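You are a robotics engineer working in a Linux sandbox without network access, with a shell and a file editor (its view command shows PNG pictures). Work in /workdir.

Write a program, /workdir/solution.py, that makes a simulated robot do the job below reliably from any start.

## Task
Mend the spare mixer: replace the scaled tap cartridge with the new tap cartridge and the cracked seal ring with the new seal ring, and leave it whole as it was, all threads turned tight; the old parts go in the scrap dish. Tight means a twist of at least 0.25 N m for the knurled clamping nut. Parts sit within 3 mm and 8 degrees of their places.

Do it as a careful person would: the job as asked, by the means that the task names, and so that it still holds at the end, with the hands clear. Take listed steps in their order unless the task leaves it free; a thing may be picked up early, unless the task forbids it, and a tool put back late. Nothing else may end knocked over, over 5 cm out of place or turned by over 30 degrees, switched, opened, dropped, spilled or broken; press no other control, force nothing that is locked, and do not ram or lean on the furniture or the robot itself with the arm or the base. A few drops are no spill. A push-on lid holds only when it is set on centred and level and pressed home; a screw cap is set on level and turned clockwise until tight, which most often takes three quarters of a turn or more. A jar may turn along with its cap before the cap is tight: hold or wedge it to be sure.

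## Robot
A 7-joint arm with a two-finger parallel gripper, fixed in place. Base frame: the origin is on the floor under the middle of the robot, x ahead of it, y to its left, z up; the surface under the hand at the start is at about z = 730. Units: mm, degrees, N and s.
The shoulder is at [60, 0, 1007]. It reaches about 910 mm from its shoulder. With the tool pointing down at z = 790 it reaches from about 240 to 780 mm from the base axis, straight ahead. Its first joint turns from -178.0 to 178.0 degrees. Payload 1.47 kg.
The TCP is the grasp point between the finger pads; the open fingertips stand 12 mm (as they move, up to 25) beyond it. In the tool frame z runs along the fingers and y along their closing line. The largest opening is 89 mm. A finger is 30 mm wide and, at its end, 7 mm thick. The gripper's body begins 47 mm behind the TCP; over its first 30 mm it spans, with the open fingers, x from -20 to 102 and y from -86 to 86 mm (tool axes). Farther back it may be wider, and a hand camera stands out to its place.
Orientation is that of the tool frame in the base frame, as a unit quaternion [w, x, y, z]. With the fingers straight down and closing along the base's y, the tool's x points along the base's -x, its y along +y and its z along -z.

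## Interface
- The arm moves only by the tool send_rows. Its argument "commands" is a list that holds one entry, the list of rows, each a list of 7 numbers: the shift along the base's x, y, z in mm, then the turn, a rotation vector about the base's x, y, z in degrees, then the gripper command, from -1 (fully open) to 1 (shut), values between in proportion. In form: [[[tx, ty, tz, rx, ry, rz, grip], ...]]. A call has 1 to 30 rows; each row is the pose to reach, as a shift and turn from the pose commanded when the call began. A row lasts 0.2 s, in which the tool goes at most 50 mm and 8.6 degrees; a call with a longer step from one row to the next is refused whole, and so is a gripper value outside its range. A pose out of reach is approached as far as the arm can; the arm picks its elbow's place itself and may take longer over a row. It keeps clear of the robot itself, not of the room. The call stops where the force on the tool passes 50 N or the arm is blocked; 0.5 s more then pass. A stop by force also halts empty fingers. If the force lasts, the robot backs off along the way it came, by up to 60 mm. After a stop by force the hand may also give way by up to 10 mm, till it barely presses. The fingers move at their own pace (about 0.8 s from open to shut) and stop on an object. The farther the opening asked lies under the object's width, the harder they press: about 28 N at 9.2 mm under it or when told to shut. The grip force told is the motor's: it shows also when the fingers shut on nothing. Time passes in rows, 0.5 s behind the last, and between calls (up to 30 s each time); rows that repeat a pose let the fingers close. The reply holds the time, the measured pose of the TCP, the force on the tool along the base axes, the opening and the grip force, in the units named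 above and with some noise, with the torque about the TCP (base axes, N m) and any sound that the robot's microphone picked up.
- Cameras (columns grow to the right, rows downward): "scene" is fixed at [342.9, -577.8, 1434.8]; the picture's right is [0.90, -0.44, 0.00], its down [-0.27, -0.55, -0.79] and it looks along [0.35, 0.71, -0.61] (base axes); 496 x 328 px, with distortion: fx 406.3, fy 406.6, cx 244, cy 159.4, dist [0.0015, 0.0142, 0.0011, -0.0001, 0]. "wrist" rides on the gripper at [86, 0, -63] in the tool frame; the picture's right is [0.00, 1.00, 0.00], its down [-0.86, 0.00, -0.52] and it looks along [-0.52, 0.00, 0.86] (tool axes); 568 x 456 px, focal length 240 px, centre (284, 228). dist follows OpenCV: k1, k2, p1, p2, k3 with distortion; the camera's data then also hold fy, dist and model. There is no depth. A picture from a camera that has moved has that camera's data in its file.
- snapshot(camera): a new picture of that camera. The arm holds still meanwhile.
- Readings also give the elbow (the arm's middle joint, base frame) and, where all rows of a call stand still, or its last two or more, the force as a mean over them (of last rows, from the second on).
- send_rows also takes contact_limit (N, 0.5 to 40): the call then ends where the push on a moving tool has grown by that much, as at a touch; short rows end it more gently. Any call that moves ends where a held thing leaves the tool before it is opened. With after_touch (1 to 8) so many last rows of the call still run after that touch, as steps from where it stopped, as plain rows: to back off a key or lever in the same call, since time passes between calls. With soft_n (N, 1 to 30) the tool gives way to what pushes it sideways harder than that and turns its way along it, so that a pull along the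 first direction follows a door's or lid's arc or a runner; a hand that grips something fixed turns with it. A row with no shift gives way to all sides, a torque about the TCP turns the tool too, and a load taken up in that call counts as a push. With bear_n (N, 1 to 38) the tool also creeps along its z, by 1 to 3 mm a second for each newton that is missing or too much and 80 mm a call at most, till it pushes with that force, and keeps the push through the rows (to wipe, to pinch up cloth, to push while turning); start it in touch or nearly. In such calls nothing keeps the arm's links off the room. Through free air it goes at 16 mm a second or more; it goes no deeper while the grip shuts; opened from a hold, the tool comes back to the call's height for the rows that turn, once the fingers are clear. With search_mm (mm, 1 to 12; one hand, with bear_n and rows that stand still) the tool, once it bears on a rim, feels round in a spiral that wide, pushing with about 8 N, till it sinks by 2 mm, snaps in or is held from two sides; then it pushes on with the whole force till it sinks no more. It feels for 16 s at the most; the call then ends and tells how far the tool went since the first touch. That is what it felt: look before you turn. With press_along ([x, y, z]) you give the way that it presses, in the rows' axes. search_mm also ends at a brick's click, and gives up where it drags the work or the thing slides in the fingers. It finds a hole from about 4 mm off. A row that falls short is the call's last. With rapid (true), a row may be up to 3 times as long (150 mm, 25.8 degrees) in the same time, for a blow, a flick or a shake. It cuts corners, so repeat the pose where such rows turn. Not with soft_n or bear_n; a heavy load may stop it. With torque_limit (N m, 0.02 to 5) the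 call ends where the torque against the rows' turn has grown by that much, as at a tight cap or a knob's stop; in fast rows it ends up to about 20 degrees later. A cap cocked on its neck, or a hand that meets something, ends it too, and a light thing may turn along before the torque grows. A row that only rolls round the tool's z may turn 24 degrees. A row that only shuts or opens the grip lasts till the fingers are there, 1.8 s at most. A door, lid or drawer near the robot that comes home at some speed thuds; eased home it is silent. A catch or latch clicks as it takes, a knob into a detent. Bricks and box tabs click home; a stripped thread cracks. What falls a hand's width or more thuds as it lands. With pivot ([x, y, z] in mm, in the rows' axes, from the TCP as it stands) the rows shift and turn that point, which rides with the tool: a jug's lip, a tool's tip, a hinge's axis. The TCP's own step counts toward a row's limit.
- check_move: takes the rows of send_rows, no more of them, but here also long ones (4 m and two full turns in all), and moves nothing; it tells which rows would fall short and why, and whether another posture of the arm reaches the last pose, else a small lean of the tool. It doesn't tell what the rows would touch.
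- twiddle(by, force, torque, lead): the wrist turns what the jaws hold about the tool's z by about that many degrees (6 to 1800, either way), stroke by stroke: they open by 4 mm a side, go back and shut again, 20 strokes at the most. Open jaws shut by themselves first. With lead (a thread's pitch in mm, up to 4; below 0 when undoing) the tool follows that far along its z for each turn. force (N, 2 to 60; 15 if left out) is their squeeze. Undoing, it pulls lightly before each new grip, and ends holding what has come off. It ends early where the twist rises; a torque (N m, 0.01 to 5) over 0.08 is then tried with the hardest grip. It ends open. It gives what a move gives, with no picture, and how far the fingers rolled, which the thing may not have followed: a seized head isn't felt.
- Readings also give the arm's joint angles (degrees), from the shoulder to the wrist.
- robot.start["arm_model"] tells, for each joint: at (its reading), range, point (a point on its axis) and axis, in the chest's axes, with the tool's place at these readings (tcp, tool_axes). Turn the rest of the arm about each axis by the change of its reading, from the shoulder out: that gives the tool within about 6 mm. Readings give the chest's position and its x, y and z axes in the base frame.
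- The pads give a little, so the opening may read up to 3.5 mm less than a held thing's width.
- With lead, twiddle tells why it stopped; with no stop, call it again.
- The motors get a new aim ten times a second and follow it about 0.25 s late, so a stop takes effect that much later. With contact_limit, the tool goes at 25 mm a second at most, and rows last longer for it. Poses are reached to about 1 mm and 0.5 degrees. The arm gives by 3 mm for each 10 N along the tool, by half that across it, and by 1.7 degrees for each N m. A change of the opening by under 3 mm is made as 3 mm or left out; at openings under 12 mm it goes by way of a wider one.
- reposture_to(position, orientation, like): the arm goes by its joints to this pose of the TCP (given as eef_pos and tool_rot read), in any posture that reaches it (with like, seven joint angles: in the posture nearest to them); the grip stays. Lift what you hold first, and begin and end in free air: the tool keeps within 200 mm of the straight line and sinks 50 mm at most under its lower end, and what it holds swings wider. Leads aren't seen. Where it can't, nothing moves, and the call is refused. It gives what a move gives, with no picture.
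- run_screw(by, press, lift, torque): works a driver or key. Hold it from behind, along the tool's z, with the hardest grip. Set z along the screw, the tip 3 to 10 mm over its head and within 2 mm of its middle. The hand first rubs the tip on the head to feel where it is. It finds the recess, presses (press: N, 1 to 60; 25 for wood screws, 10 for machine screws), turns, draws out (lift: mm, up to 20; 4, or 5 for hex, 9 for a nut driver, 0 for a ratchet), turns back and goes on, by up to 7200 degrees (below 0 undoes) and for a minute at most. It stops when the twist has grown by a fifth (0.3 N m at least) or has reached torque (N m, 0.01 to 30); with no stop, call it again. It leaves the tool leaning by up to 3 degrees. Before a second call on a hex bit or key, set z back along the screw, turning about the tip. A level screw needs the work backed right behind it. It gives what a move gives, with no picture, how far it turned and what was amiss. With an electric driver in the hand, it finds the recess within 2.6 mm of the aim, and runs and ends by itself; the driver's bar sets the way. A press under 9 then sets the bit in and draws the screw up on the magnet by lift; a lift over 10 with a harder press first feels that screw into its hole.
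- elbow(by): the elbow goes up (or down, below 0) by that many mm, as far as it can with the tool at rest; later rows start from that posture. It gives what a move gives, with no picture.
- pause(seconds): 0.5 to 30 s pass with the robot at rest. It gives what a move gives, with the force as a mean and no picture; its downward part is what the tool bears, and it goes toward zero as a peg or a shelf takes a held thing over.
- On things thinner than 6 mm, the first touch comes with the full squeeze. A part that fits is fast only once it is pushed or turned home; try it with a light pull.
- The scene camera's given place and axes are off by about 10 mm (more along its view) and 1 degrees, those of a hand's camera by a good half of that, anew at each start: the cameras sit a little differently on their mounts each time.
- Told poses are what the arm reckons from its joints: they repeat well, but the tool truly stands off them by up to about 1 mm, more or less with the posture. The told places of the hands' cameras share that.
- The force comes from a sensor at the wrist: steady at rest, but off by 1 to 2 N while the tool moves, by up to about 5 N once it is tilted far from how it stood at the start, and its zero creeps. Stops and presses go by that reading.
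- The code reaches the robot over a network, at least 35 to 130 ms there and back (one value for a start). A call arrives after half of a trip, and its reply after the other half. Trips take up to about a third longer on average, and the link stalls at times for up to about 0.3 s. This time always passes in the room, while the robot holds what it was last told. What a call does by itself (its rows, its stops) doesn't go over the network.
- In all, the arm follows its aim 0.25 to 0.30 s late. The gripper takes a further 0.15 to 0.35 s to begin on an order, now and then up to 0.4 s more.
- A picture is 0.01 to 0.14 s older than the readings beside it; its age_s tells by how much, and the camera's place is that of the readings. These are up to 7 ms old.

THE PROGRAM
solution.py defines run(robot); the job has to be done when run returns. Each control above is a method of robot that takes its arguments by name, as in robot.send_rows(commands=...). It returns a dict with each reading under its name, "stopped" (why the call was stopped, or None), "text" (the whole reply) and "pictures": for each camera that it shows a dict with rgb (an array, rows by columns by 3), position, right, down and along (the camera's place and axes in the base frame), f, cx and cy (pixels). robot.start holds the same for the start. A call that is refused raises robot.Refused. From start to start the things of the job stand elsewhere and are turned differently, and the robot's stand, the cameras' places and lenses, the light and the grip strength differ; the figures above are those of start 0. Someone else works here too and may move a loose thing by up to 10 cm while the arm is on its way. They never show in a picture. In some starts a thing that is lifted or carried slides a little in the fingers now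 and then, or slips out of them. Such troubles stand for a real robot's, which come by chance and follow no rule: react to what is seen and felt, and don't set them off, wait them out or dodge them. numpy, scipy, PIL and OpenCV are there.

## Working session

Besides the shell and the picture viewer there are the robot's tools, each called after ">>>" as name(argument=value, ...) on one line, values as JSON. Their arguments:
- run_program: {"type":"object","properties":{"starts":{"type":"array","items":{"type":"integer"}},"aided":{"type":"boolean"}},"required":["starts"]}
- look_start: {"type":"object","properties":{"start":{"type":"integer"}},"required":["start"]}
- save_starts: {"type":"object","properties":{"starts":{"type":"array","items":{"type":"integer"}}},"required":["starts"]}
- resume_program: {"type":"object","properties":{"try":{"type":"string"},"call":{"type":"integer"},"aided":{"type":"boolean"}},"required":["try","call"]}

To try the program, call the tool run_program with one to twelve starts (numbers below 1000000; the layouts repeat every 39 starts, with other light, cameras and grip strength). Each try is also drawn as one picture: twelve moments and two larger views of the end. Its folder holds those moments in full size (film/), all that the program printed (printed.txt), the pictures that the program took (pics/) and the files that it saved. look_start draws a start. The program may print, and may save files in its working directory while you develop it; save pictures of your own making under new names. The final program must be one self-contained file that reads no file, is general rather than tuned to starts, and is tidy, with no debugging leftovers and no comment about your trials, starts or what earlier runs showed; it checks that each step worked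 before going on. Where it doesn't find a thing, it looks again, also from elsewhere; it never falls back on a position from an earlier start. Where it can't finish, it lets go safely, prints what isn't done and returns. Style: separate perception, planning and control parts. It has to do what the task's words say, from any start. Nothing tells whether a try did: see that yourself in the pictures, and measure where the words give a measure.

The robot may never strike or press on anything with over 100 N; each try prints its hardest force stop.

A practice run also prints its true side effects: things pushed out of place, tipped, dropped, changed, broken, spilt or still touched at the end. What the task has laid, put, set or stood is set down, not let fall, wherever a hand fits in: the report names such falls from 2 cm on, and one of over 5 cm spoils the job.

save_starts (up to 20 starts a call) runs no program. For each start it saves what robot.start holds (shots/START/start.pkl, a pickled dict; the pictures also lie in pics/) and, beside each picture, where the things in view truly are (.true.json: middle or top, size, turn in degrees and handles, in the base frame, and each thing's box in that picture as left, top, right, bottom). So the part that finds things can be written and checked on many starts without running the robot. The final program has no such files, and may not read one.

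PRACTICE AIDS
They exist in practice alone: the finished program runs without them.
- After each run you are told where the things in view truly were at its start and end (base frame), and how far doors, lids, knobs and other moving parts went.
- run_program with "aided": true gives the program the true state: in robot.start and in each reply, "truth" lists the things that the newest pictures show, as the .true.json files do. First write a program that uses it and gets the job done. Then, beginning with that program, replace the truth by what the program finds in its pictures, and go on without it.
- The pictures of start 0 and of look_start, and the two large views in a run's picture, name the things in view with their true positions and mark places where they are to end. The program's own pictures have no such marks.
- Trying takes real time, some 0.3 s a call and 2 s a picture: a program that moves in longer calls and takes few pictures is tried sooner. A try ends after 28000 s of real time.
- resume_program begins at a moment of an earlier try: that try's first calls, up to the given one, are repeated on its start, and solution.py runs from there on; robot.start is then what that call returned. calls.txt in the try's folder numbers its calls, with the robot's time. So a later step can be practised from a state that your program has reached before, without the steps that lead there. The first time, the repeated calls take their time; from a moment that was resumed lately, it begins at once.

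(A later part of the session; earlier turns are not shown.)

```bash
cd /workdir; cat src/0_head.py src/1_geometry.py src/2_shapes.py
```

```text
"""Mend a mixer tap: strip it, renew its cartridge and seal ring, and put it together again.

The parts of this file: geometry, the things, perception, planning, control, the skills that join
those three, and the job.  Units are mm, degrees, N and N m.  A pose is a 4 x 4 matrix in the
robot's base frame.
"""
import contextlib
import copy
import itertools
import re
from collections import Counter, namedtuple

import cv2
import numpy as np
from scipy.spatial.transform import Rotation


class Trouble(Exception):
    """A step did not work out."""


# =====================================================================================
# Geometry
# =====================================================================================

UP = np.array([0.0, 0.0, 1.0])


def wrap(angle):
    return (angle + 180.0) % 360.0 - 180.0


def unit(vector):
    vector = np.asarray(vector, float)
    return vector / np.maximum(np.linalg.norm(vector, axis=-1, keepdims=True), 1e-9)


def heading(vector):
    return float(np.degrees(np.arctan2(vector[1], vector[0])))


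def level(angle):
    """The level unit vector with this heading."""
    return np.array([np.cos(np.radians(angle)), np.sin(np.radians(angle)), 0.0])


def shift(x, y=0.0, z=0.0):
    pose = np.eye(4)
    pose[:3, 3] = x if np.ndim(x) else (x, y, z)
    return pose


def turn(x, y=0.0, z=0.0):
    """The pose that turns by this rotation vector."""
    pose = np.eye(4)
    pose[:3, :3] = cv2.Rodrigues(np.radians(np.array(x if np.ndim(x) else (x, y, z), float)))[0]
    return pose


def upright(x, y, z, yaw=0.0):
    return shift(x, y, z) @ turn(0, 0, yaw)


def inverse(pose):
    result = np.eye(4)
    result[:3, :3] = pose[:3, :3].T
    result[:3, 3] = -pose[:3, :3].T @ pose[:3, 3]
    return result


def apply(pose, points):
    return np.asarray(points, float) @ pose[:3, :3].T + pose[:3, 3]


def turn_between(start, end):
    """The rotation vector, in base axes, that turns one pose into the other."""
    return Rotation.from_matrix(end[:3, :3] @ start[:3, :3].T).as_rotvec(degrees=True)


def turned_about(pose, point, vector):
    return shift(point) @ turn(vector) @ shift(-np.asarray(point)) @ pose


def tilt_of(pose):
    return float(np.degrees(np.arccos(np.clip(pose[2, 2], -1.0, 1.0))))


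def apart(one, other):
    return float(np.linalg.norm(one[:3, 3] - other[:3, 3]))


def is_near(one, other, distance, angle):
    return apart(one, other) < distance and np.linalg.norm(turn_between(one, other)) < angle


class Lathe:
    """A solid of revolution about its z axis, from a closed outline of (radius, z) corners."""

    CELL = 0.25

    def __init__(self, outline, rims=(), flanks=(), bends=(), pose=None):
        """Rims list the corners that show as edges; flanks and bends the sides and rounded corners
        that do so where the sight grazes them."""
        self.outline = np.array(outline, float)
        self.rims, self.flanks, self.bends = rims, flanks, bends
        self.pose = np.eye(4) if pose is None else pose
        self.radius = self.outline[:, 0].max()
        self.low, self.high = self.outline[:, 1].min(), self.outline[:, 1].max()
        self.middle = np.array([0, 0, (self.low + self.high) / 2, 1])
        self.reach = np.hypot(self.radius, (self.high - self.low) / 2)
        both = np.vstack([self.outline, self.outline[::-1] * (-1, 1)]) - (0, self.low)
        cells = np.round(both / self.CELL).astype(np.int32) + 4
        solid = np.zeros((cells[:, 1].max() + 5, cells[:, 0].max() + 5), np.uint8)
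        count = len(self.outline)
        cv2.fillPoly(solid, [cells[:count]], 1)
        cv2.fillPoly(solid, [cells[count:]], 1)
        self.solid = cv2.erode(solid, np.ones((5, 5), np.uint8)) > 0

    def edges(self, eye, step):
        points, tangents = [np.empty((0, 3))], [np.empty((0, 3))]
        for index in (*self.rims, *self.bends):
            radius, z = self.outline[index]
            angle = np.linspace(0, 2 * np.pi, max(12, int(2 * np.pi * radius / step)), False)
            if index in self.bends:
                outward = eye[0] * np.cos(angle) + eye[1] * np.sin(angle) - radius
                before, after = (rise * outward - widening * (eye[2] - z)
                                 for widening, rise in np.diff(self.outline[index - 1:index + 2], axis=0))
                angle = angle[before * after < 0]
            cos, sin = np.cos(angle), np.sin(angle)
            points.append(np.c_[radius * cos, radius * sin, 0 * cos + z])
            tangents.append(np.c_[-sin, cos, 0 * cos])
        for index in self.flanks:
            (r0, z0), (r1, z1) = self.outline[index], self.outline[index + 1]
            grazing = (r0 + (r1 - r0) / (z1 - z0) * (eye[2] - z0)) / max(np.hypot(*eye[:2]), 1e-6)
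            if abs(grazing) < 0.98:
                for side in (-1, 1):
                    out = level(heading(eye) + side * np.degrees(np.arccos(grazing)))
                    line = sample_line(out * r0 + UP * z0, out * r1 + UP * z1, step)
                    points.append(line[0])
                    tangents.append(line[1])
        return np.vstack(points), np.vstack(tangents)

    def hides(self, points, eye):
        reach = np.array([self.radius, self.radius])
        near, far = crossing(points, eye, np.r_[-reach, self.low], np.r_[reach, self.high])
        hidden = far > near
        share = near[hidden, None] + (far - near)[hidden, None] * np.linspace(0.01, 0.99, 36)
        spots = points[hidden, None] + (eye - points[hidden])[:, None] * share[..., None]
        column = np.round(np.hypot(spots[..., 0], spots[..., 1]) / self.CELL).astype(int) + 4
        row = np.round((spots[..., 2] - self.low) / self.CELL).astype(int) + 4
        hidden[hidden] = self.solid[row, np.minimum(column, self.solid.shape[1] - 1)].any(axis=1)
        return hidden

    def distance(self, points):
        """The distance to the cylinder that holds the solid, below zero inside."""
        side = np.hypot(points[:, 0], points[:, 1]) - self.radius
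        end = np.maximum(self.low - points[:, 2], points[:, 2] - self.high)
        return np.hypot(side.clip(0), end.clip(0)) + np.maximum(side, end).clip(None, 0)

    def skin(self, step):
        """Points all over the cylinder that holds the solid."""
        angle = np.linspace(0, 2 * np.pi, int(2 * np.pi * self.radius / step) + 4, False)
        return np.array([(self.radius * np.cos(a), self.radius * np.sin(a), z)
                         for z in spread_over(self.low, self.high, step) for a in angle])


class Block:
    """A box between two corners; of its edges, those of the named kinds show."""

    def __init__(self, low, high, shown=("top", "sides", "foot"), pose=None):
        self.low, self.high = np.minimum(low, high) * 1.0, np.maximum(low, high) * 1.0
        self.middle, self.reach = np.r_[(self.low + self.high) / 2, 1], np.linalg.norm(self.high - self.low) / 2
        self.shown = shown
        self.pose = np.eye(4) if pose is None else pose

    def edges(self, eye, step):
        (x0, y0, z0), (x1, y1, z1) = self.low, self.high
        corners = [(x0, y0), (x1, y0), (x1, y1), (x0, y1), (x0, y0)]
        lines = [(np.empty((0, 3)), np.empty((0, 3)))]
        for one, other in zip(corners, corners[1:]):
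            ends = {"top": ((*one, z1), (*other, z1)), "foot": ((*one, z0), (*other, z0)),
                    "sides": ((*one, z0), (*one, z1))}
            lines += [sample_line(*ends[kind], step) for kind in self.shown]
        return np.vstack([line[0] for line in lines]), np.vstack([line[1] for line in lines])

    def hides(self, points, eye):
        near, far = crossing(points, eye, self.low + 0.3, self.high - 0.3)
        return far > near

    def distance(self, points):
        outside = np.maximum(self.low - points, points - self.high)
        return np.linalg.norm(outside.clip(0), axis=1) + outside.max(axis=1).clip(None, 0)

    def skin(self, step):
        axes = [spread_over(low, high, step) for low, high in zip(self.low, self.high)]
        points = np.stack(np.meshgrid(*axes), axis=-1).reshape(-1, 3)
        return points[((points == self.low) | (points == self.high)).any(axis=1)]


def spread_over(low, high, step):
    return np.linspace(low, high, int(np.ceil((high - low) / step)) + 1)


def placed(shape, pose):
    solids = [copy.copy(solid) for solid in shape]
    for solid in solids:
        solid.pose = pose @ solid.pose
    return solids


def circles(*outline):
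    """Points round the z axis at each radius and height."""
    return np.array([radius * level(angle) + UP * z for radius, z in outline for angle in range(0, 360, 20)])


def lattice(xs, ys, zs):
    return np.array(list(itertools.product(xs, ys, zs)), float)


def skin_of(shape, step):
    return np.vstack([apply(solid.pose, solid.skin(step)) for solid in shape])


def sample_line(start, end, step):
    """Evenly spread points of a line, and its direction at each."""
    start, end = np.array(start, float), np.array(end, float)
    count = int(round(np.linalg.norm(end - start) / step))
    share = (np.arange(count) + 0.5) / max(count, 1)
    return start + share[:, None] * (end - start), np.tile(unit(end - start), (count, 1))


def crossing(points, eye, low, high):
    """Where the sight lines from the points (0) to the eye (1) enter and leave a box."""
    ray = eye - points
    ray = np.where(np.abs(ray) < 1e-9, 1e-9, ray)
    one, other = (low - points) / ray, (high - points) / ray
    return (np.maximum(np.minimum(one, other).max(axis=1), 0.0),
            np.minimum(np.maximum(one, other).min(axis=1), 1.0))


def hidden_by(things, points, eye):
    """Which points the eye can't see behind the things, each a shape with its pose."""
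    hidden = np.zeros(len(points), bool)
    solids = [(solid, pose @ solid.pose) for shape, pose in things for solid in shape]
    if solids:
        middles = np.array([pose @ solid.middle for solid, pose in solids])[:, :3] - eye
        misses = (middles ** 2).sum(axis=1) - (unit(points - eye) @ middles.T) ** 2
        for index in np.flatnonzero((misses < [solid.reach ** 2 for solid, _ in solids]).any(axis=0)):
            solid, back = solids[index][0], inverse(solids[index][1])
            hidden[~hidden] = solid.hides(apply(back, points[~hidden]), apply(back, eye))
    return hidden


def visible_edges(shape, pose, eye, step, others=()):
    """Points on a shape's edges that the eye sees, and their directions, in the shape's frame."""
    points, tangents = [], []
    for solid in shape:
        spots, along = solid.edges(apply(inverse(pose @ solid.pose), eye), step)
        points.append(apply(solid.pose, spots))
        tangents.append(along @ solid.pose[:3, :3].T)
    points, tangents = np.vstack(points), np.vstack(tangents)
    seen = ~hidden_by([(shape, pose), *others], apply(pose, points), eye)
    return points[seen], tangents[seen]


# =====================================================================================
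# The things: a part's frame lies in the middle of its underside, x towards the spout
# =====================================================================================

TABLE = 730.0
WORK_RADIUS = 540.0
DISH_FLOOR = 4.0
NECK_TOP = 118.0
SHOULDER = 38.0
THREAD_PITCH = 1.5
CARD_LEAN = 26.8
SHOULDER_AT = np.array([60.0, 0.0, 1007.0])


def rod(radius, length, pose, **edges):
    return Lathe([(0, 0), (radius, 0), (radius, length), (0, length)], pose=pose, **edges)


def mixer_shape():
    solids = [Block((-47.5, -40, 35), (47.5, 40, 38.6), ("top",)),
              rod(26.2, 7, shift(0, 0, 39), rims=(2,)),
              rod(22, 56, shift(0, 0, 46)),
              Lathe([(0, 102), (20, 102), (20, NECK_TOP), (18, NECK_TOP), (18, 103), (0, 103)], (3,)),
              rod(10.5, 146, shift(12, 0, 70.5) @ turn(0, 77, 0), flanks=(1,)),
              rod(13, 44, shift(167, 0, 69))]
    for side in (-1, 1):
        solids += [Block((44 * side, -40, 0), (47.5 * side, 40, 38.6), ("sides", "foot")),
                   Block((47.5 * side, -12.2, 0), (70 * side, 12.2, 1.8), ("top",))]
    return solids


def handle_shape():
    dots = [rod(2.7, 1, shift(4, side, 25), rims=(2,)) for side in (-6, 6)]
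    return [Lathe([(0, 0), (21.9, 0), (21.9, 19), (21, 24.6), (12, 25.5), (0, 25.5)], (1, 3), (1,)),
            Block((20, -7, 17.5), (99, 7, 23.3), ("top", "foot")),
            Block((-4.7, -4.7, 0), (4.7, 4.7, 5), ("foot",)), *dots]


def dome_shape():
    return [Lathe([(25, 0), (26.6, 0), (26.6, 24), (25, 32), (21.5, 38), (15, 41), (13.5, 41),
                   (13.5, 30), (23.5, 29), (23.5, 5)], (0, 1, 6, 7), (1, 2, 3), (2, 3, 4, 5))]


def nut_shape():
    return [Lathe([(20, 0), (23.4, 0), (23.3, 23), (12.6, 23), (12.6, 20), (20, 20)], (0, 1, 2, 3, 4), (1,))]


def cartridge_shape():
    """Body, neck, square stem, and last the rib that keys it."""
    return [rod(17.3, SHOULDER, np.eye(4), rims=(1, 2), flanks=(1,)),
            rod(12, 12, shift(0, 0, SHOULDER), rims=(1, 2), flanks=(1,)),
            Block((-4.5, -4.5, 50), (4.5, 4.5, 68), ("top", "sides")),
            Block((-2.7, -19.3, 19), (2.7, -17, SHOULDER))]


def ring_shape():
    return [Lathe([(20.4, 0), (23.6, 0), (23.6, 8), (20.4, 8)], (0, 1, 2, 3), (1,))]


def dish_shape():
    solids = [Block((-80, -60, 0), (80, 60, DISH_FLOOR), ())]
    for side in (-1, 1):
        solids += [Block((-80, 57.5 * side, 0), (80, 60 * side, 27.5), ("top",)),
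                   Block((77.5 * side, -60, 0), (80 * side, 60, 27.5), ("top",))]
    return solids


def card_shape():
    """The instruction card: its frame lies in the middle of its lower edge, x towards its back."""
    lean = turn(0, CARD_LEAN, 0)
    return [Block((0, -210, 0), (0.7, 210, 297), pose=lean),
            Block((0, -201, 9), (0.7, 201, 288), pose=lean),
            Block((0.7, -205, 30), (60, 205, 290), (), lean)]


def fingertip(opening):
    """How far the fingertips stand beyond the TCP."""
    return float(np.interp(opening, (0, 20, 35, 45, 55, 70, 89), (24.2, 25.1, 24.4, 23.5, 21.9, 18.7, 12)))


def finger_shape(opening):
    half, tip = opening / 2, fingertip(opening)
    return [Block((-15, side * half, tip - near), (15, side * (half + thickness), tip - far))
            for side in (-1, 1) for thickness, near, far in ((7, 0, 11), (14, 11, tip + 47))]


def palm_shape(opening):
    """The hand behind its fingers: body, side plate, wrist, and the knuckles at this opening."""
    knuckle, depth = 53 + 0.4 * opening, -42 - 0.33 * opening
    return [Block((-25, -54, -47), (32, 54, -85)), Block((-37, -53, -85), (38, 53, -190)),
            Block((-58, -40, -85), (-33, 40, -123)), rod(42, 100, shift(0, 0, -290)),
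            *(Block((-8, side * inner, depth + low), (8, side * outer, depth - 12))
              for side in (-1, 1)
              for inner, outer, low in ((opening / 2, knuckle - 18, 28), (45, knuckle, 8)))]


def blind_shape(opening):
    """What hides the scene from the hand's camera, with some to spare round the knuckles."""
    depth = -42 - 0.33 * opening
    return finger_shape(opening) + [Block((-12, side * opening / 2, depth + 38), (12, side * 130, depth - 12))
                                    for side in (-1, 1)] + palm_shape(opening)[:1]


def camera_shape():
    return [Block((76, -16, -66), (112, 16, -103)), Block((38, -6, -90), (80, 6, -130))]


# How the fingers take a part: the opening in the hold and on the way in, the height over its
# underside of upright fingertips and of a slanting pinch, the hand's turns about its axis, the
# slants in which it can be fitted and those in which it can be moved at all, how far beside its
# axis the hand is, how near the fingers come to the floor, how steep their closing line may get,
# and the frame in the part for which all this holds.
SLANTS = (30, -30, 45, -45)
ANY_SLANT = tuple(range(-165, 181, 15))
Grip = namedtuple("Grip", "width opening tips pinch spins fitting moving aside floor askew frame",
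                  defaults=((0,), ANY_SLANT, 0.0, 2.0, 0.35, np.eye(4)))
ALL_ROUND = tuple(range(0, 360, 15))
SIDES = (0, 90, 180, 270)


def within(span):
    """The hand's turns that bring the closing line so near to the part's y axis."""
    return tuple(spin for spin in ALL_ROUND if abs(wrap(2 * spin)) <= 2 * span)


def high_up(grip, tips):
    """A grip with the fingertips this high, which needs less room but serves only to move the part."""
    return grip._replace(tips=tips, fitting=(), moving=(0,))


HANDLE_GRIP = Grip(44, 64, 3, 12, within(30))
SKIRT_GRIP = Grip(44, 60, 3, 8, ALL_ROUND, (), (180, 165, -165, 150, -150, 135, -135))
FACE_GRIPS = [Grip(25.2, 42, 26, 35, (0, 180), (), (0, 15, -15, 30, -30), askew=0.85,
                   frame=shift(0, 0, 12.7) @ turn(side, 0, 0) @ shift(0, 0, -21.9)) for side in (90, -90)]
DOME_GRIP = Grip(52.6, 72, 5.5, 16, ALL_ROUND)
NUT_GRIP = Grip(47, 64, 4.5, 12, ALL_ROUND)
BODY_GRIP = Grip(34.7, 54, 29, 24, tuple(spin + 90 for spin in within(45)))
STEM_GRIP = Grip(9.4, 26, 52, 59, SIDES, (0,), (0,))
ROUND_GRIP = Grip(47.4, 62, 1.5, 4, ALL_ROUND)
# An empty ring gives way, so it is taken by its wall.  A whole finger would wedge in its bore:
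# the hand slants and dips only a corner in.
WALL_GRIP = Grip(5.6, 22, 0, 3, ALL_ROUND, (18, -18), (18, -18, *SLANTS), 20.7, 0.5)


# How a ring can rest round a standing cartridge: its tilt, how far aside and how high its middle is,
# and how readily that is believed.  It is hooked on the shoulder or the rib, lies on the mixer's
# neck, or lies on the floor.
Perch = namedtuple("Perch", "tilt aside height odds")
HANGING = Perch(33, 4, 31.5, 1.0)
HOOKED = (HANGING, Perch(24, 3, 30, 0.9), Perch(17, 6, 38, 0.9), Perch(2, 8, 42, 0.9))
ON_NECK = (Perch(14, 2, 25, 0.9), Perch(0, 0, 30, 0.8))
ON_FLOOR = (Perch(0, 1.5, 4, 1.0),)


def perched(cartridge, direction, perch=HANGING):
    """The pose of a ring that hangs down from a cartridge in this direction."""
    return (upright(*cartridge[:3, 3], direction) @ shift(perch.aside, 0, perch.height)
            @ turn(0, perch.tilt, 0) @ shift(0, 0, -4))


def ring_height(ring, cartridge):
    """How far up a standing cartridge the top of a ring's bore is; None if the ring is not round it."""
    if ring.pose is None or cartridge.pose is None or tilt_of(cartridge.pose) > 20:
        return None
    middle = apply(inverse(cartridge.pose), ring.middle)
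    return middle[2] + 20.4 * np.sin(np.radians(tilt_of(ring.pose))) if np.hypot(*middle[:2]) < 15 else None


class Thing:
    """Something on the table, with the pose that it is believed to have (None if unknown)."""

    def __init__(self, name, shape, colour, face=(), grips=(), seat=None, period=360, tumbles=(), poised=()):
        """The face is a set of points that show the colour, and the seat is its height in the mixer.

        Its outline repeats with the period as it turns.  The tumbles are the turns that lay it in
        the other ways in which it can rest.  It is put down in those on its way to standing, or
        better poised in a way from which it rolls on.
        """
        self.name, self.shape, self.colour, self.face = name, shape, colour, face
        self.grips, self.seat = grips, seat
        self.skin = skin_of(shape, 8)
        self.centre = (self.skin.min(axis=0) + self.skin.max(axis=0)) / 2
        self.radius = float(np.linalg.norm(self.skin - self.centre, axis=1).max())
        self.round = all(isinstance(solid, Lathe) for solid in shape)
        self.period = 1 if self.round else period
        self.standing, *self.tumbled = (self.laid(turned) for turned in (np.eye(4), *tumbles))
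        self.poised = [self.laid(turned) for turned in poised]
        self.rests = [self.standing, *self.poised, *self.tumbled]
        self.pose = self.last_place = None

    def laid(self, turned):
        """Its pose over a point of the table when it is turned like this."""
        pose = turned @ shift(0, 0, -self.centre[2])
        return shift(0, 0, -apply(pose, self.skin)[:, 2].min()) @ pose

    def yaws(self, pose):
        """The turns about the vertical in which it looks different when it lies like this."""
        if 10 < tilt_of(pose) < 170:
            return range(-180, 180, 12)
        return range(-(self.period // 20) * 10, (self.period + 1) // 2, 10)

    @property
    def middle(self):
        return apply(self.pose, self.centre)

    @property
    def points(self):
        return apply(self.pose, self.skin)


def gaps(points, things, limit):
    """Each point's distance to the nearest of the things, up to a limit."""
    gap = np.full(len(points), float(limit))
    for thing in things:
        near = np.flatnonzero(((points - thing.middle) ** 2).sum(axis=1) < (thing.radius + limit) ** 2)
        for solid in thing.shape if len(near) else ():
            local = apply(inverse(thing.pose @ solid.pose), points[near])
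            gap[near] = np.minimum(gap[near], solid.distance(local))
    return gap


class World:
    """All that is known of the table and of what is on it."""

    def __init__(self):
        stand = lattice((-40, -32, 32, 40), (-32, -16, 0, 16, 32), (38.6,))
        paper = apply(turn(0, CARD_LEAN, 0), lattice((0,), range(-195, 196, 30), (15, 50, 90)))
        tray = lattice(range(-66, 67, 22), range(-45, 46, 18), (DISH_FLOOR,))
        rubber = circles((22, 0), (23.6, 4), (22, 8))
        shell = circles((16, 40.6), (20, 38.7), (26.6, 20), (26.6, 8), (18, 29.3))
        on_side, on_head, on_rib = turn(0, 90, 0), turn(180, 0, 0), turn(-90, 0, 0) @ turn(0, 0, 150)
        on_lever, lever_up = ([turn(0, dip, 0) @ turn(side, 0, 0) for side in (90, -90)] for dip in (8.7, -60))
        keyed = dict(grips=[BODY_GRIP, STEM_GRIP], seat=92, period=90, tumbles=[on_rib])
        self.mixer = Thing("mixer", mixer_shape(), "blue", stand)
        self.card = Thing("card", card_shape(), "grey", paper)
        self.dish = Thing("scrap dish", dish_shape(), "red", tray, period=180)
        self.handle = Thing("handle", handle_shape(), "chrome", (),
                            [HANDLE_GRIP, high_up(HANDLE_GRIP, 12), *FACE_GRIPS, SKIRT_GRIP], 146,
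                            tumbles=[*on_lever, on_head], poised=[turn(42, 0, 0), turn(-42, 0, 0), *lever_up])
        self.dome = Thing("dome cover", dome_shape(), "chrome", shell,
                          [DOME_GRIP, high_up(DOME_GRIP, 16)], 104, tumbles=[on_side, on_head])
        self.nut = Thing("clamping nut", nut_shape(), "brass", circles((23.4, 12), (18, 23)),
                         [NUT_GRIP, high_up(NUT_GRIP, 13)], 111, tumbles=[on_side, on_head])
        self.old_cartridge = Thing("scaled cartridge", cartridge_shape(), "mottled",
                                   circles((17.3, 12), (17.3, 30), (15, SHOULDER), (12, 45), (6, 50)), **keyed)
        self.new_cartridge = Thing("new cartridge", cartridge_shape(), "blue",
                                   circles((17.3, 30), (15, SHOULDER)), **keyed)
        self.old_ring = Thing("cracked ring", ring_shape(), "plain", (), [WALL_GRIP], 102)
        self.new_ring = Thing("new ring", ring_shape(), "dark", rubber, [WALL_GRIP], 102)
        self.things = list(vars(self).values())
        outer = [solid for part in (self.dome, self.handle)
                 for solid in placed(part.shape, shift(0, 0, part.seat))]
        self.whole = Thing("whole mixer", mixer_shape() + outer, "blue", stand)
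        self.astray = set()
        self.mistakes, self.leads = [], {}

    def assembled_at(self, pose):
        self.mixer.pose = pose
        for part in (self.handle, self.dome, self.nut, self.old_ring, self.old_cartridge):
            self.note_seated(part)

    def note_seated(self, part):
        part.pose = None
        self.place(part, self.seat(part))

    def place(self, thing, pose):
        """Note where a thing is.  It has turned no more than it must have; a dish takes its contents along."""
        if thing.pose is not None and max(tilt_of(pose), tilt_of(thing.pose)) < 45:
            turned = wrap(heading(pose[:3, 0]) - heading(thing.pose[:3, 0]))
            pose = pose @ turn(0, 0, -thing.period * round(turned / thing.period))
        if thing is self.dish and thing.pose is not None:
            for part in filter(self.in_dish, self.known(thing)):
                self.place(part, pose @ inverse(thing.pose) @ part.pose)
        thing.pose, thing.last_place = pose, apply(pose, thing.centre)
        self.astray.discard(thing)
        self.leads.pop(thing, None)

    def doubt(self, part, pose):
        """Note that a part has to be looked for, which was last at this pose."""
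        self.place(part, pose)
        self.astray.add(part)

    def supposing(self, part, pose):
        """Copies of a part and of the world, in which it has this pose."""
        moved, world = copy.copy(part), copy.copy(self)
        moved.pose, world.things = pose, [moved if thing is part else thing for thing in self.things]
        return moved, world

    def partner(self, ring):
        """The cartridge that a ring goes with; None for other things."""
        return {self.old_ring: self.old_cartridge, self.new_ring: self.new_cartridge}.get(ring)

    def known(self, *left_out):
        return [thing for thing in self.things if thing.pose is not None and thing not in left_out]

    def around(self, *left_out):
        """The shapes and poses of the other things."""
        return [(thing.shape, thing.pose) for thing in self.known(*left_out)]

    def seat(self, part):
        return self.mixer.pose @ shift(0, 0, part.seat)

    def is_seated(self, part):
        return part.pose is not None and apart(part.pose, self.seat(part)) < 4 and tilt_of(part.pose) < 8

    def off_axis(self, point):
        """The level distance from the mixer's axis."""
        return float(np.linalg.norm((point - self.mixer.pose[:3, 3])[:2]))

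    def on_mixer(self, thing):
        if thing is self.mixer or thing.pose is None:
            return thing is self.mixer
        return self.off_axis(thing.pose[:3, 3]) < 40 and thing.pose[2, 3] > TABLE + 80

    def stack(self):
        """The mixer and the parts that are on it."""
        return [thing for thing in self.known() if self.on_mixer(thing)]

    def loose(self):
        return [thing for thing in self.known(self.card) if not self.on_mixer(thing)]

    def in_dish(self, thing):
        return thing.pose is not None and self.within_dish(thing.middle) > 3 and thing.middle[2] < TABLE + 60

    def within_dish(self, points):
        """How far inside the dish's walls the points are, seen from above."""
        if self.dish.pose is None:
            return np.full(np.shape(points)[:-1], -np.inf)
        return ((77.5, 57.5) - np.abs(apply(inverse(self.dish.pose), points)[..., :2])).min(axis=-1)

    def within_area(self, points):
        """How far the points are inside the work area: round the mixer, and about within reach."""
        reach = np.linalg.norm((points - SHOULDER_AT)[..., :2], axis=-1)
        inside = np.minimum(930 - reach, 2 * (reach - 230))
        if self.mixer.pose is None:
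            return inside
        return np.minimum(inside, WORK_RADIUS - np.linalg.norm((points - self.mixer.pose[:3, 3])[..., :2], axis=-1))

    def floor_at(self, point):
        return TABLE + DISH_FLOOR * float(self.within_dish(point) > 0)

    def has_room(self, thing, pose):
        """Whether a thing can lie like this: on the table, not inside another, and not ruled out."""
        middle = apply(pose, thing.centre)
        if sum(other is thing and is_near(pose, false, 12, 15) for other, false in self.mistakes) > 1:
            return False
        rings, cartridges = (self.old_ring, self.new_ring), (self.old_cartridge, self.new_cartridge)
        nested = rings if thing in cartridges else cartridges if thing in rings else ()
        others = [other for other in self.known(thing, *nested)
                  if not (thing is self.dish and self.in_dish(other))]
        return (self.within_area(middle) > (150 if thing is self.whole else 0)
                and gaps(apply(pose, thing.skin), others, 1).min() > -5 and gaps(middle[None], others, 1)[0] > -3)
```

```bash
cd /workdir; cat src/5_control.py src/6_skills.py | head -400
```

```text
# =====================================================================================
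# Control
# =====================================================================================

class Lost(Trouble):
    """The part left the fingers."""


class Arm:
    """The arm and its gripper, moved by poses.  The aim is the pose that was last commanded."""

    ROWS = 30
    WIDEST = 89.0

    def __init__(self, robot):
        self.robot, self.sounds = robot, []
        self.note(robot.start)
        self.aim, self.grip = self.tool, -1.0

    def note(self, reply):
        self.tool = shift(np.array(reply["eef_pos"], float))
        self.tool[:3, :3] = Rotation.from_quat(np.roll(reply["tool_rot"], -1)).as_matrix()
        self.width, self.joints = reply["width"], reply["joint angles"]
        self.force = np.array(reply["contact_force"], float)
        self.text, self.stopped = reply["text"], reply["stopped"] or ""
        self.sounds += re.findall(r"\b(snap|pop)\b", self.text)

    @property
    def roll(self):
        return self.joints[6]

    def is_at(self, pose, near=1.1):
        return is_near(self.tool, pose, near, near)

    def call(self, control, **arguments):
        try:
            self.note(getattr(self.robot, control)(**arguments))
        except self.robot.Refused as refusal:
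            raise Trouble(f"the robot refused a move: {refusal}") from refusal

    def pause(self):
        self.call("pause", seconds=1.0)

    def picture(self):
        return self.robot.snapshot(camera="wrist")["pictures"]["wrist"]

    def send(self, rows, **options):
        """Run rows of a shift and a turn, and tell whether they ran to their end."""
        rows = np.array(rows, float)
        self.call("send_rows", commands=[[[*row, self.grip] for row in rows.tolist()]], **options)
        whole = not (self.stopped or "out of reach" in self.text or "bear_n" in options)
        if whole:
            self.aim = shift(self.aim[:3, 3] + rows[-1, :3]) @ turn(rows[-1, 3:]) @ shift(-self.aim[:3, 3]) @ self.aim
        elif "row's line" in self.stopped and np.abs(rows[:, 3:]).max() < 0.01:
            along = unit(rows[-1, :3])
            self.aim = shift(along * (along @ (self.tool - self.aim)[:3, 3])) @ self.aim
        else:
            self.aim = self.tool
        if "left the tool" in self.stopped:
            raise Lost("the part slipped out of the fingers")
        return whole

    def move(self, poses, **options):
        """Go through the poses, and tell whether the last was reached without a stop."""
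        while poses:
            rows = [np.r_[(pose - self.aim)[:3, 3], turn_between(self.aim, pose)] for pose in poses[:self.ROWS]]
            rows = list(itertools.takewhile(lambda row: np.linalg.norm(row[3:]) < 160, rows))
            if not self.send(rows, **options):
                return False
            poses = poses[len(rows):]
        return True

    def follow(self, legs):
        """Go along legs through free air, slowing down at their ends."""
        whole = self.move([pose for leg in legs for pose in leg + 2 * leg[-1:]])
        if "force" in self.stopped or "blocked" in self.stopped:
            raise Trouble("the hand met something on its way")
        if not self.is_at(self.aim):
            self.aim = self.tool
        return whole

    def feel(self, goal, limit, step=1.5):
        """Go straight to the goal but stop at a touch, and tell whether the way was free."""
        return self.move(line(self.aim, goal, step=step), contact_limit=limit)

    def lift(self, height, step=5.0):
        return self.move(line(self.aim, shift(0, 0, height) @ self.aim, step=step))

    def wriggle(self, height):
        """Go up while twisting to and fro."""
        self.send([(0, 0, rise, 0, 0, twist) for rise in np.linspace(0.2, 1, 5) * height
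                   for twist in (6, 6, 0, -6, -6, 0)], contact_limit=25)

    def open(self, width):
        grip = float(np.clip(1 - 2 * width / self.WIDEST, -1, 1))
        if grip != self.grip:
            self.grip = grip
            self.send(np.zeros((2, 6)))

    def shut(self):
        self.open(0)

    def spin(self, angle, rise=0.0, step=20.0, **options):
        """Roll an upright tool, anticlockwise from above, and tell whether it went all the way."""
        shares = np.linspace(0, 1, min(self.ROWS, int(abs(angle) / step) + 1) + 1)[1:]
        return self.send([(0, 0, share * rise, 0, 0, share * angle) for share in shares], **options)

    def search(self, force, width):
        """Bear down on a rim and feel round for the hole."""
        self.send(np.zeros((3, 6)), bear_n=force, search_mm=width, press_along=[0, 0, -1])

    @property
    def is_twisted(self):
        """Whether the shoulder has come to face backwards, where it soon meets its stop."""
        return abs(self.joints[2]) > 100

    def untwist(self):
        """Change to the usual posture, which needs free air all round the tool."""
        turned = np.roll(Rotation.from_matrix(self.tool[:3, :3]).as_quat(), 1)
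        self.call("reposture_to", position=self.tool[:3, 3].tolist(), orientation=turned.tolist(),
                  like=[heading(self.tool[:3, 3] - SHOULDER_AT), 0, 0, 95, 0, 90, self.roll])
        self.aim = self.tool

    def raise_elbow(self):
        if abs(self.joints[2]) > 25:
            self.call("elbow", by=200)
            self.aim = self.aim if self.is_at(self.aim) else self.tool


# =====================================================================================
# Skills
# =====================================================================================

class Fitter:
    """Looks, takes, carries and puts, and keeps the world up to date as it goes."""

    def __init__(self, robot):
        self.arm, self.world = Arm(robot), World()
        self.first_sight = robot.start["pictures"]["wrist"], self.arm.tool, self.arm.width
        self.camera = Camera(*self.first_sight[:2])
        self.load, self.grip, self.shoves = {}, None, Counter()

    # ----- moving and looking -----

    def hand(self):
        return hand_points(self.arm.width, self.load.items())

    def head_for(self, goal):
        self.arm.follow(route(self.arm.aim, self.arm.roll, goal, self.hand(), self.world.known()))
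        self.check_grip()

    def go(self, goal):
        """Bring the hand to a pose in free air."""
        arm = self.arm
        for _ in range(4):
            if arm.is_at(goal):
                return
            if arm.tool[2, 3] > TABLE + 130 and apart(arm.tool, goal) > 60:
                arm.raise_elbow()
                if arm.is_twisted:
                    self.head_for(high_lookout(heading(arm.tool[:3, 3]), 0))
                    if arm.tool[2, 3] > TABLE + 340:
                        arm.untwist()
            self.head_for(goal)
        if not arm.is_at(goal, 2.5):
            raise Trouble("the arm does not get where it should")

    def look(self):
        return self.camera.view(self.arm.picture(), self.arm.tool, self.arm.width, self.load.items())

    def look_at(self, points, distance, bearing=None):
        """Take a picture of the points; the bearing is the camera's, seen from them."""
        def cost(tool, towards):
            aside = 0.0 if bearing is None else abs(wrap(heading(towards) - bearing))
            return aside + 0.1 * abs(posture(tool).roll - self.arm.roll) + 0.1 * np.linalg.norm(towards)
        self.go(viewpoint(points, distance, self.camera.mount, self.hand(), self.world.known(), cost))
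        return self.look()

    def look_round(self, place, distance, bearings):
        """Pictures of a place from bearings that are counted from its far side."""
        bearings = sorted(bearings, reverse=self.arm.roll < 0)
        return [self.look_at(place[None], distance, heading(place - SHOULDER_AT) + bearing)
                for bearing in bearings]

    def look_round_mixer(self, bearings=(-135, -50, 50, 135)):
        return self.look_round(apply(self.world.mixer.pose, (30, 0, 100)), 230, bearings)

    # ----- finding -----

    def survey(self):
        """Find the mixer from high up, then from close by, and then the card behind it."""
        world, arm, camera = self.world, self.arm, self.camera
        middle = heading(self.first_sight[1][:3, 3]) / 2
        if world.known():
            self.go(high_lookout(middle, np.copysign(125, arm.roll)))
        camera.mount = camera.told_mount
        for thing in world.things:
            thing.pose = None
        views = [camera.view(*self.first_sight)]
        for bearing in (middle, middle - 30, middle + 30):
            for roll in np.copysign(125, arm.roll) * np.array((1, -1)):
                arm.follow([line(arm.aim, high_lookout(bearing, roll), arm.roll)])
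                views.append(self.look())
            guess, score = search_table(world.whole, views, world)
            if score >= 0.15:
                break
        else:
            world.mistakes.clear()
            raise Trouble("the mixer is nowhere to be seen")
        world.assembled_at(camera.calibrate(world.whole.shape, guess, views))
        world.card.pose = search_card(views, world).pose
        close = self.look_round_mixer()
        facing = max((world.mixer.pose @ turn(0, 0, yaw) for yaw in (0, 180)),
                     key=lambda pose: likeness(world.whole, pose, views + close, [], blur=1.2)[0])
        world.assembled_at(camera.calibrate(world.whole.shape, facing, views + close))
        if likeness(world.whole, world.mixer.pose, close, [])[0] < LIKELY:
            world.mistakes.append((world.whole, guess))
            raise Trouble("the mixer does not look as it should")
        world.card.pose = search_card(views, world).pose
        return close

    def sighted(self, thing, views):
        """Update a loose thing's pose from the pictures, and tell whether they show it."""
        for seen in locate(thing, views, self.world):
            if seen.score >= PLAIN or thing.pose is not None and is_near(seen.pose, thing.pose, 15, 60):
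                self.world.place(thing, seen.pose)
                return True
            if self.confirmed(thing, seen):
                return True
        return False

    def confirmed(self, thing, seen):
        """Have a close look at a sighting, with an open mind as to how the thing lies; tell whether it convinces."""
        world, place = self.world, apply(seen.pose, thing.centre)
        with contextlib.suppress(NoWay):
            views = self.look_round(place, 130 + thing.radius, (-100, 0, 100))
            closer = best_of([search_table(thing, views, world, place), sighting_near(thing, seen.pose, views, world)])
            if closer.score < PLAIN:
                closer = best_of([closer, propped_sighting(thing, place, views, world)])
            if closer.score >= CONVINCING:
                world.place(thing, closer.pose)
                return True
            world.leads.setdefault(thing, []).append(closer)
        world.mistakes.append((thing, seen.pose))
        return False

    def find(self, thing, views=()):
        """Find a loose thing: in the pictures at hand, where it was last, and then all over the table.

        If no sighting convinces, the best one has to do.
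        """
        world = self.world
        if views and self.sighted(thing, views):
            return
        for place, distance, bearings in hunting_grounds(thing, world):
            with contextlib.suppress(NoWay):
                views = self.look_round(place, distance, bearings)
                if any(self.confirmed(thing, seen) for seen in locate(thing, views, world, HINT)):
                    return
        world.mistakes.clear()
        pose, score = best_of(world.leads.pop(thing, []))
        if score < LIKELY:
            raise Trouble(f"the {thing.name} is nowhere to be seen")
        world.place(thing, pose)

    def find_rib(self, cartridge):
        """Look at a standing cartridge's sides, one after the other, until its rib shows."""
        views, tried, others = [], [], self.world.around(cartridge)
        for _ in range(5):
            views.append(self.look_at(cartridge.points[::20], 170, tried[-1] if tried else None))
            before = cartridge.pose
            self.find(cartridge, views[-1:])
            if apart(before, cartridge.pose) > 8:
                views, tried = views[-1:], []
            self.sighted(cartridge, views)
            cartridge.pose, contrast = keyed_pose(cartridge, views, others)
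            sides = [cartridge.pose @ turn(0, 0, side) for side in SIDES]
            unseen = [heading(-pose[:3, 1]) for pose in sides if rib_contrast(pose, views, others) is None]
            unseen = [side for side in unseen if all(abs(wrap(side - bearing)) > 45 for bearing in tried)]
            if contrast > 0.55 or not unseen:
                return
            tried.append(unseen[0])

    def found_on_cartridge(self, ring, cartridge):
        """See how a ring sits round a standing cartridge, and tell whether it is there."""
        world, views, fixed = self.world, [], self.world.on_mixer(cartridge)
        expected = None if ring_height(ring, cartridge) is None else heading(ring.middle - cartridge.middle)
        ring.pose = None
        for bearings in ((-70, 70), (0,), (140,)):
            views += self.look_round(apply(cartridge.pose, (0, 0, 35)), 160, bearings)
            if not fixed:
                self.sighted(cartridge, views)
            elif ring_is_seated(world.mixer, views):
                world.note_seated(ring)
                return True
            perches = HOOKED + (ON_NECK if fixed else ON_FLOOR)
            pose, score = ring_on(cartridge.pose, ring, perches, expected, views, world.around())
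            if score >= SURE:
                world.place(ring, pose)
                return True
        return False

    def found_by_mixer(self, part):
        """Look for a part on top of the mixer and round its foot, and tell whether it is there."""
        world = self.world
        yaw = heading((world.mixer.pose if part.pose is None else part.pose)[:3, 0])
        views = self.look_round(apply(world.mixer.pose, (0, 0, 130)), 190, (-100, 0, 100))
        part.pose = None
        if world.partner(part) and ring_is_seated(world.mixer, views):
            world.note_seated(part)
            return True
        above, below = pose_on_mixer(part, yaw, views, world), best_of(locate(part, views, world, HINT))
        if below.score > above.score and self.confirmed(part, below):
            return True
        if world.partner(part):
            there = above.score >= SURE and apart(above.pose, world.seat(part)) >= 4
        else:
            there = above.score >= HINT
        if there:
            world.place(part, above.pose)
        return there

    def retrieve(self, part):
        """Find a part that is astray: round its cartridge, on the mixer, or on the table."""
        world, cartridge = self.world, self.world.partner(part)
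        if part not in world.astray:
            return

        def fell_on(thing, height):
            away = part.last_place - thing.pose[:3, 3]
            return away[2] > height and np.hypot(*away[:2]) < 100
        if (cartridge and cartridge.pose is not None and tilt_of(cartridge.pose) < 20
                and fell_on(cartridge, 0) and self.found_on_cartridge(part, cartridge)):
            return
        if not (fell_on(world.mixer, 90) and self.found_by_mixer(part)):
            try:
                self.find(part)
            except Trouble:
                if not self.found_by_mixer(part):
                    raise

    # ----- taking -----

    def check_grip(self):
        if self.load and self.arm.width < max(self.grip.width - 5, 1.5):
            raise Lost("the fingers are empty")

    def grasp(self, part, grip, tool):
        """Close the fingers on a part that is known to be where the tool pose expects it."""
        entry = backed_off(tool, part, grip.opening)
        self.arm.open(grip.opening)
        self.go(entry)
        self.arm.feel(tool, 5, 3.0)
        if self.arm.is_at(tool, 2.5):
            self.arm.shut()
            if abs(self.arm.width - grip.width) < 3.5:
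                self.load, self.grip, part.pose = {part: hold_of(part, grip, self.arm.tool)}, grip, None
                self.shoves[part] = 0
                return
            self.arm.open(grip.opening)
        self.arm.feel(entry, 10, 4.0)
        self.world.mistakes.append((part, part.pose))
        self.world.doubt(part, part.pose)
        raise Trouble(f"the fingers did not get hold of the {part.name}")

    def grasp_in_place(self, part, grip):
        """Take hold of a part that is on the mixer: along its axis, unless it leans too far for that."""
        world = self.world
        plans = ((grip, tool) for _, tool in grasps(part, grip, (0,), world))
        slanting = (transfer(part, free_spots(part, world, rest), world) for rest in part.rests)
        plan = next(filter(None, itertools.chain(plans, slanting if tilt_of(part.pose) > 10 else ())), None)
        if plan is None:
            world.doubt(part, part.pose)
            raise Trouble(f"the hand can't get at the {part.name}")
        self.grasp(part, *plan)

    def take(self, part, goals, identify=None):
        """Pick a loose part up so that it can go to one of the goals; tell whether there is such a way.

        Where its turn takes several looks to identify, that holds for as long as it stays in its place.
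        """
        for _ in range(4):
            plan = transfer(part, goals, self.world)
            if plan is None:
                return False
            (grip, tool), planned = plan, part.pose
            self.arm.open(grip.opening)
            self.go(low_lookout(backed_off(tool, part, grip.opening), self.hand(), self.world.known()))
            self.find(part, [self.look()])
            if identify and apart(planned, part.pose) < 4:
                part.pose = shift((part.pose - planned)[:3, 3]) @ planned
            if is_near(planned, part.pose, 6, 12):
                self.grasp(part, grip, part.pose @ inverse(planned) @ tool)
                self.lift_clear()
                return True
            if identify:
                identify(part)
        raise Trouble(f"the {part.name} does not stay in its place")
```

```bash
cd /workdir; cat src/5_control.py src/6_skills.py | tail -n +401
```

```text
    def shove(self, part):
        """Push a loose part that can't be taken as it lies, farther each time; tell whether there is a way."""
        arm, world, planned = self.arm, self.world, part.pose
        self.shoves[part] += 1
        plan = shoving(part, world, 30 * self.shoves[part])
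        if plan is None:
            return False
        arm.shut()
        self.go(low_lookout(plan[0], self.hand(), world.known()))
        self.find(part, [self.look()])
        if is_near(planned, part.pose, 6, 12):
            entry, start, end = (shift((part.pose - planned)[:3, 3]) @ tool for tool in plan)
            self.go(entry)
            if arm.feel(start, 4, 3.0):
                arm.feel(end, 8, 3.0)
            gone = shift((arm.tool - start)[:3, 3] * (1, 1, 0))
            arm.feel(shift(-6 * unit((end - start)[:3, 3])) @ gone @ entry, 10, 4.0)
            world.doubt(part, gone @ part.pose)
            self.go(low_lookout(arm.aim, self.hand(), world.known()))
            part.pose = None
            self.find(part, [self.look()])
        return True

    def lift_clear(self):
        """Raise what is held out of whatever it stood in, and work it loose where it catches."""
        arm = self.arm
        clear = shift(0, 0, 12) @ arm.aim
        if self.world.off_axis(clear[:3, 3]) < 45:
            clear = over_stack(clear, self.load.items(), self.world)
        for _ in range(5):
            if arm.feel(clear, 8, 3.0) or not arm.stopped:
                self.check_grip()
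                return
            arm.wriggle(10)
        raise Trouble("what the hand holds is stuck")

    def check_hold(self, view):
        """See whether the part has slid in the fingers."""
        part, hold = next(iter(self.load.items()))
        seen = held_pose(part, self.arm.tool, hold, view, self.world.around())
        slide = inverse(self.arm.tool) @ seen.pose @ inverse(hold)
        self.load = {thing: slide @ pose for thing, pose in self.load.items()}

    def regrip(self, roll):
        """Take a new grip on a part that stays where it is, with the wrist at this roll."""
        self.arm.open(self.grip.width + 11)
        self.arm.spin(self.arm.roll - roll)
        self.arm.shut()
        self.check_grip()

    def let_go(self):
        """Give up the hold: set down whatever is still between the fingers, and get the hand clear."""
        arm, world, load, self.load = self.arm, self.world, self.load, {}
        arm.pause()
        for part, hold in load.items():
            world.doubt(part, arm.tool @ hold)
            part.pose = part.pose if world.on_mixer(part) else None
        if arm.width > 2.5:
            with contextlib.suppress(Lost):
                arm.feel(shift(0, 0, TABLE - lowest(arm.aim, self.hand())) @ arm.aim, 3, 3.0)
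        arm.open(self.grip.opening)
        arm.feel(pulled_in(arm.aim @ shift(0, 0, -40)), 10, 4.0)

    # ----- putting -----

    def tool_for(self, goal):
        """The tool pose that has the held part at the goal."""
        return goal @ inverse(next(iter(self.load.values())))

    def choose_goal(self, goals):
        part, hold = next(iter(self.load.items()))
        return best_goal(part, self.grip, inverse(hold), goals, self.world)[1]

    def release(self, opening=None):
        """Let go of what is held and draw the hand back."""
        tool, load, self.load = self.arm.tool, self.load, {}
        for thing, hold in load.items():
            self.world.doubt(thing, tool @ hold)
        self.arm.open(opening or self.grip.opening)
        self.arm.feel(backed_off(self.arm.aim, next(iter(load)), self.grip.opening), 10, 4.0)

    def put(self, goals):
        """Set the held part down at the best of the goals that the function gives; tell whether it can."""
        part, world = next(iter(self.load)), self.world
        for slack in (10, 10, 20, 20):
            goal = self.choose_goal(goals())
            if goal is None:
                return False
            self.go(low_lookout(shift(0, 0, 30) @ self.tool_for(goal), self.hand(), world.known()))
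            view, dish = self.look(), world.dish.pose
            self.check_hold(view)
            if world.within_dish(goal[:3, 3]) > 0:
                self.find(world.dish, [view])
                if not is_near(dish, world.dish.pose, 5, 5):
                    continue
            tool = self.tool_for(goal)
            self.go(shift(0, 0, 30) @ tool)
            free = (self.arm.feel(shift(0, 0, 10) @ tool, 4, 3.0)
                    and self.arm.feel(shift(0, 0, -12) @ tool, 3, 1.0))
            if not free and self.arm.tool[2, 3] < tool[2, 3] + slack:
                self.release()
                part.pose = None if part.poised and tilt_of(goal) > 30 else goal
                self.find(part, [self.look()])
                return True
            self.lift_clear()
            self.review()
        raise Trouble(f"the {part.name} can't be set down")

    def park(self):
        """Set the held part down on the open table: upright if the hold allows, at the worst as it hangs."""
        part, hold = next(iter(self.load.items()))
        for rest in (*part.rests, part.laid(DOWN @ shift(-hold[:3, 3]) @ hold)):
            if self.put(lambda: free_spots(part, self.world, rest)):
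                return
        raise Lost(f"there is no place to reach with the {part.name}")

    def review(self):
        """Look anew at all that lies loose."""
        views = self.look_round_mixer()
        for thing in self.world.loose():
            self.sighted(thing, views)

    # ----- fitting -----

    def set_on(self, goals, slack, force, width):
        """Lower the held part to within the slack of a goal on the mixer; give the tool pose that has it there.

        Where it does not go on, it is put aside for a fresh grip.
        """
        part = next(iter(self.load))
        for _ in range(2):
            goal = self.choose_goal(goals)
            if goal is None:
                break
            self.go(over_stack(self.tool_for(goal), self.load.items(), self.world))
            self.check_hold(self.look())
            tool = self.tool_for(goal)
            self.go(over_stack(tool, self.load.items(), self.world))
            if self.lower_onto(tool, slack, force, width):
                return tool
            self.lift_clear()
        self.park()
        raise Trouble(f"the {part.name} does not go on the mixer")

    def sink(self, tool, force=4.0):
        """Go straight down to a touch; give how far that is short of the tool pose."""
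        self.arm.feel(shift(0, 0, tool[2, 3] - 3 - self.arm.aim[2, 3]) @ self.arm.aim, force)
        return self.arm.tool[2, 3] - tool[2, 3]

    def lower_onto(self, tool, slack, force, width):
        """Lower the held part to within the slack of its place, feeling for the way where it sticks."""
        for _ in range(3):
            if self.sink(tool) <= slack:
                return True
            self.arm.search(force, width)
        return self.arm.tool[2, 3] - tool[2, 3] <= slack

    def hop_down(self, tool):
        """Lower a ring round a loose cartridge, which a push would drag: where it catches, try beside."""
        across = unit(tool[:3, 0] * (1, 1, 0))
        for x, y in ((2, 0), (-2, 0), (0, 1.8), (0, -1.8), (4, 0), (-4, 0), (0, 0)):
            if self.sink(tool, 2.5) < 10:
                return
            self.arm.lift(4)
            height = self.arm.aim[2, 3] - tool[2, 3]
            self.arm.move(line(self.arm.aim, shift(x * across + y * np.cross(UP, across) + height * UP) @ tool))

    def key_in(self, tool):
        """Press a cartridge that sits on its rib and turn it, until the rib drops into its slot."""
        arm, stops = self.arm, 0
        arm.lift(-5, 1.0)
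        for sweep in (-12, *18 * [21]):
            if arm.roll < -140:
                arm.lift(5)
                self.regrip(arm.roll + 270)
                arm.lift(-5, 1.0)
            pressed_at = arm.tool[2, 3]
            stops = 0 if arm.spin(sweep, step=0.7, torque_limit=0.2) else stops + 1
            if stops:
                arm.spin(-2.5 * np.sign(sweep))
            if stops == 2 or arm.tool[2, 3] < pressed_at - 1.5:
                break
            if stops:
                arm.lift(pressed_at - arm.tool[2, 3] - 3.5, 1.0)
        self.sink(tool)

    def lead_down(self, ring, cartridge):
        """Take a ring that is caught on a cartridge from outside, level it and lead it down."""
        world, fixed = self.world, self.world.on_mixer(cartridge)
        bottom = world.seat(ring)[2, 3] if fixed else cartridge.pose[2, 3] + RING_DROP
        plan = levelling(ring.pose, cartridge.pose, bottom, world.known(ring, cartridge), 1)
        if plan is None:
            world.doubt(ring, ring.pose)
            raise Trouble(f"the hand can't get at the {ring.name}")
        entry, tool, *way, last = plan[1]
        self.grasp(ring, ROUND_GRIP, tool)
        for station in way:
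            self.arm.move(line(self.arm.aim, station, step=3.0, turning=4.0))
        if fixed:
            self.lower_onto(last, 2.5, 5, 2.5)
        else:
            self.hop_down(last)
        self.release()
```

```bash
cd /workdir; grep -E "mixer|mount" runs/071_start123/trace.txt | head -5 | cut -c1-220; awk -v a=175 -v b=215 '$1>=a && $1<=b' runs/071_start123/trace.txt | sed -E 's/ +/ /g' | cut -c1-190
```

```text
  15  mixer [ 438.3 -501.5  730. ] -135.0 mount [ 90.5  -2.5 -64. ]
 268   found_by_mixer new ring
 274    on mixer new ring [270, 272, 274] 0.14 [ 437.7 -500.5  836.3] yaw -2 tilt 16 | err [  4.7  88.5 102.3] truth yaw 129 tilt 0 bad 2.3s
 368   found_by_mixer new ring
 374    on mixer new ring [370, 372, 374] 0.13 [ 437.4 -500.6  836.6] yaw -2 tilt 27 | err [  4.4  88.4 102.6] truth yaw 129 tilt 0 bad 2.7s
 175 locate new cartridge [175] 0.50 [ 355.5 -356.8 764. ] yaw 111 tilt 0 | err [-1.5 -1.8 -0. ] truth yaw 110 tilt 0 0.2s
 175 grasp new cartridge
 177 held w 34.8 [ 354.9 -357.2 783.5] lean 0 j7 69/62
 178 set_on
 180 hold kept 0.30 [ 437.6 -501.2 897.6] yaw -135 tilt 0 | err [-0.4 -1.2 0.6] truth yaw -138 tilt 0
 180 lower_onto
 182 lowered True [ 0.7 -0.2 0.9]
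 184 fit_ring
 184 take new ring
 184 transfer None 0.1s
 184 shift_aside new ring
 184 take new ring
 184 transfer w 5.6 lean 18 roll -88 0.3s
 186 * elbow {'by': 200} [ 437.7 -501.5 926.8] F [0.3 0.7 0. ] w 21.7 j -66 18 -47 out of reach, approached as far as the arm can: row 1
 188 locate new ring [188] 0.51 [ 429.7 -591.7 734. ] yaw -1 tilt 0 | err [-3.3 -2.7 -0. ] truth yaw 129 tilt 0 BADEST 0.1s
 188 grasp new ring
 190 * send_rows {'contact_limit': 5} [ 446.5 -604.8 761.6] F [0.1 1. 0.7] w 21.7 j -58 12 -85 stopped in row 9: touch
 191 TROUBLE Trouble the fingers did not get hold of the new ring at [ 451.7 -599.6 783.2] w 21.7
 191 fit_ring
 194 locate new ring [194] 0.48 [ 431.2 -590.6 734. ] yaw 0 tilt 0 | err [-1.8 -1.6 0. ] truth yaw 129 tilt 0 0.1s
 200 confirmed True 0.51/0.52 [ 431.2 -590.9 734. ] yaw 0 tilt 0 | err [-1.8 -1.9 0. ] truth yaw 129 tilt 0
 200 take new ring
 200 transfer None 0.1s
 200 shift_aside new ring
 200 take new ring
 200 transfer w 5.6 lean 18 roll -88 0.3s
 202 locate new ring [202] 0.53 [ 430.3 -591.8 734. ] yaw 0 tilt 0 | err [-2.7 -2.8 0. ] truth yaw 129 tilt 0 BADEST 0.1s
 202 grasp new ring
 205 TROUBLE Trouble the fingers did not get hold of the new ring at [ 452.5 -598.7 782.9] w 21.7
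 205 fit_ring
 208 locate new ring [208] -1.00/0.08 none 0.4s
 210 locate new ring [210] -1.00/0.21 none 0.3s
 215 locate new ring [212, 215] -1.00/0.06 none 0.6s
```

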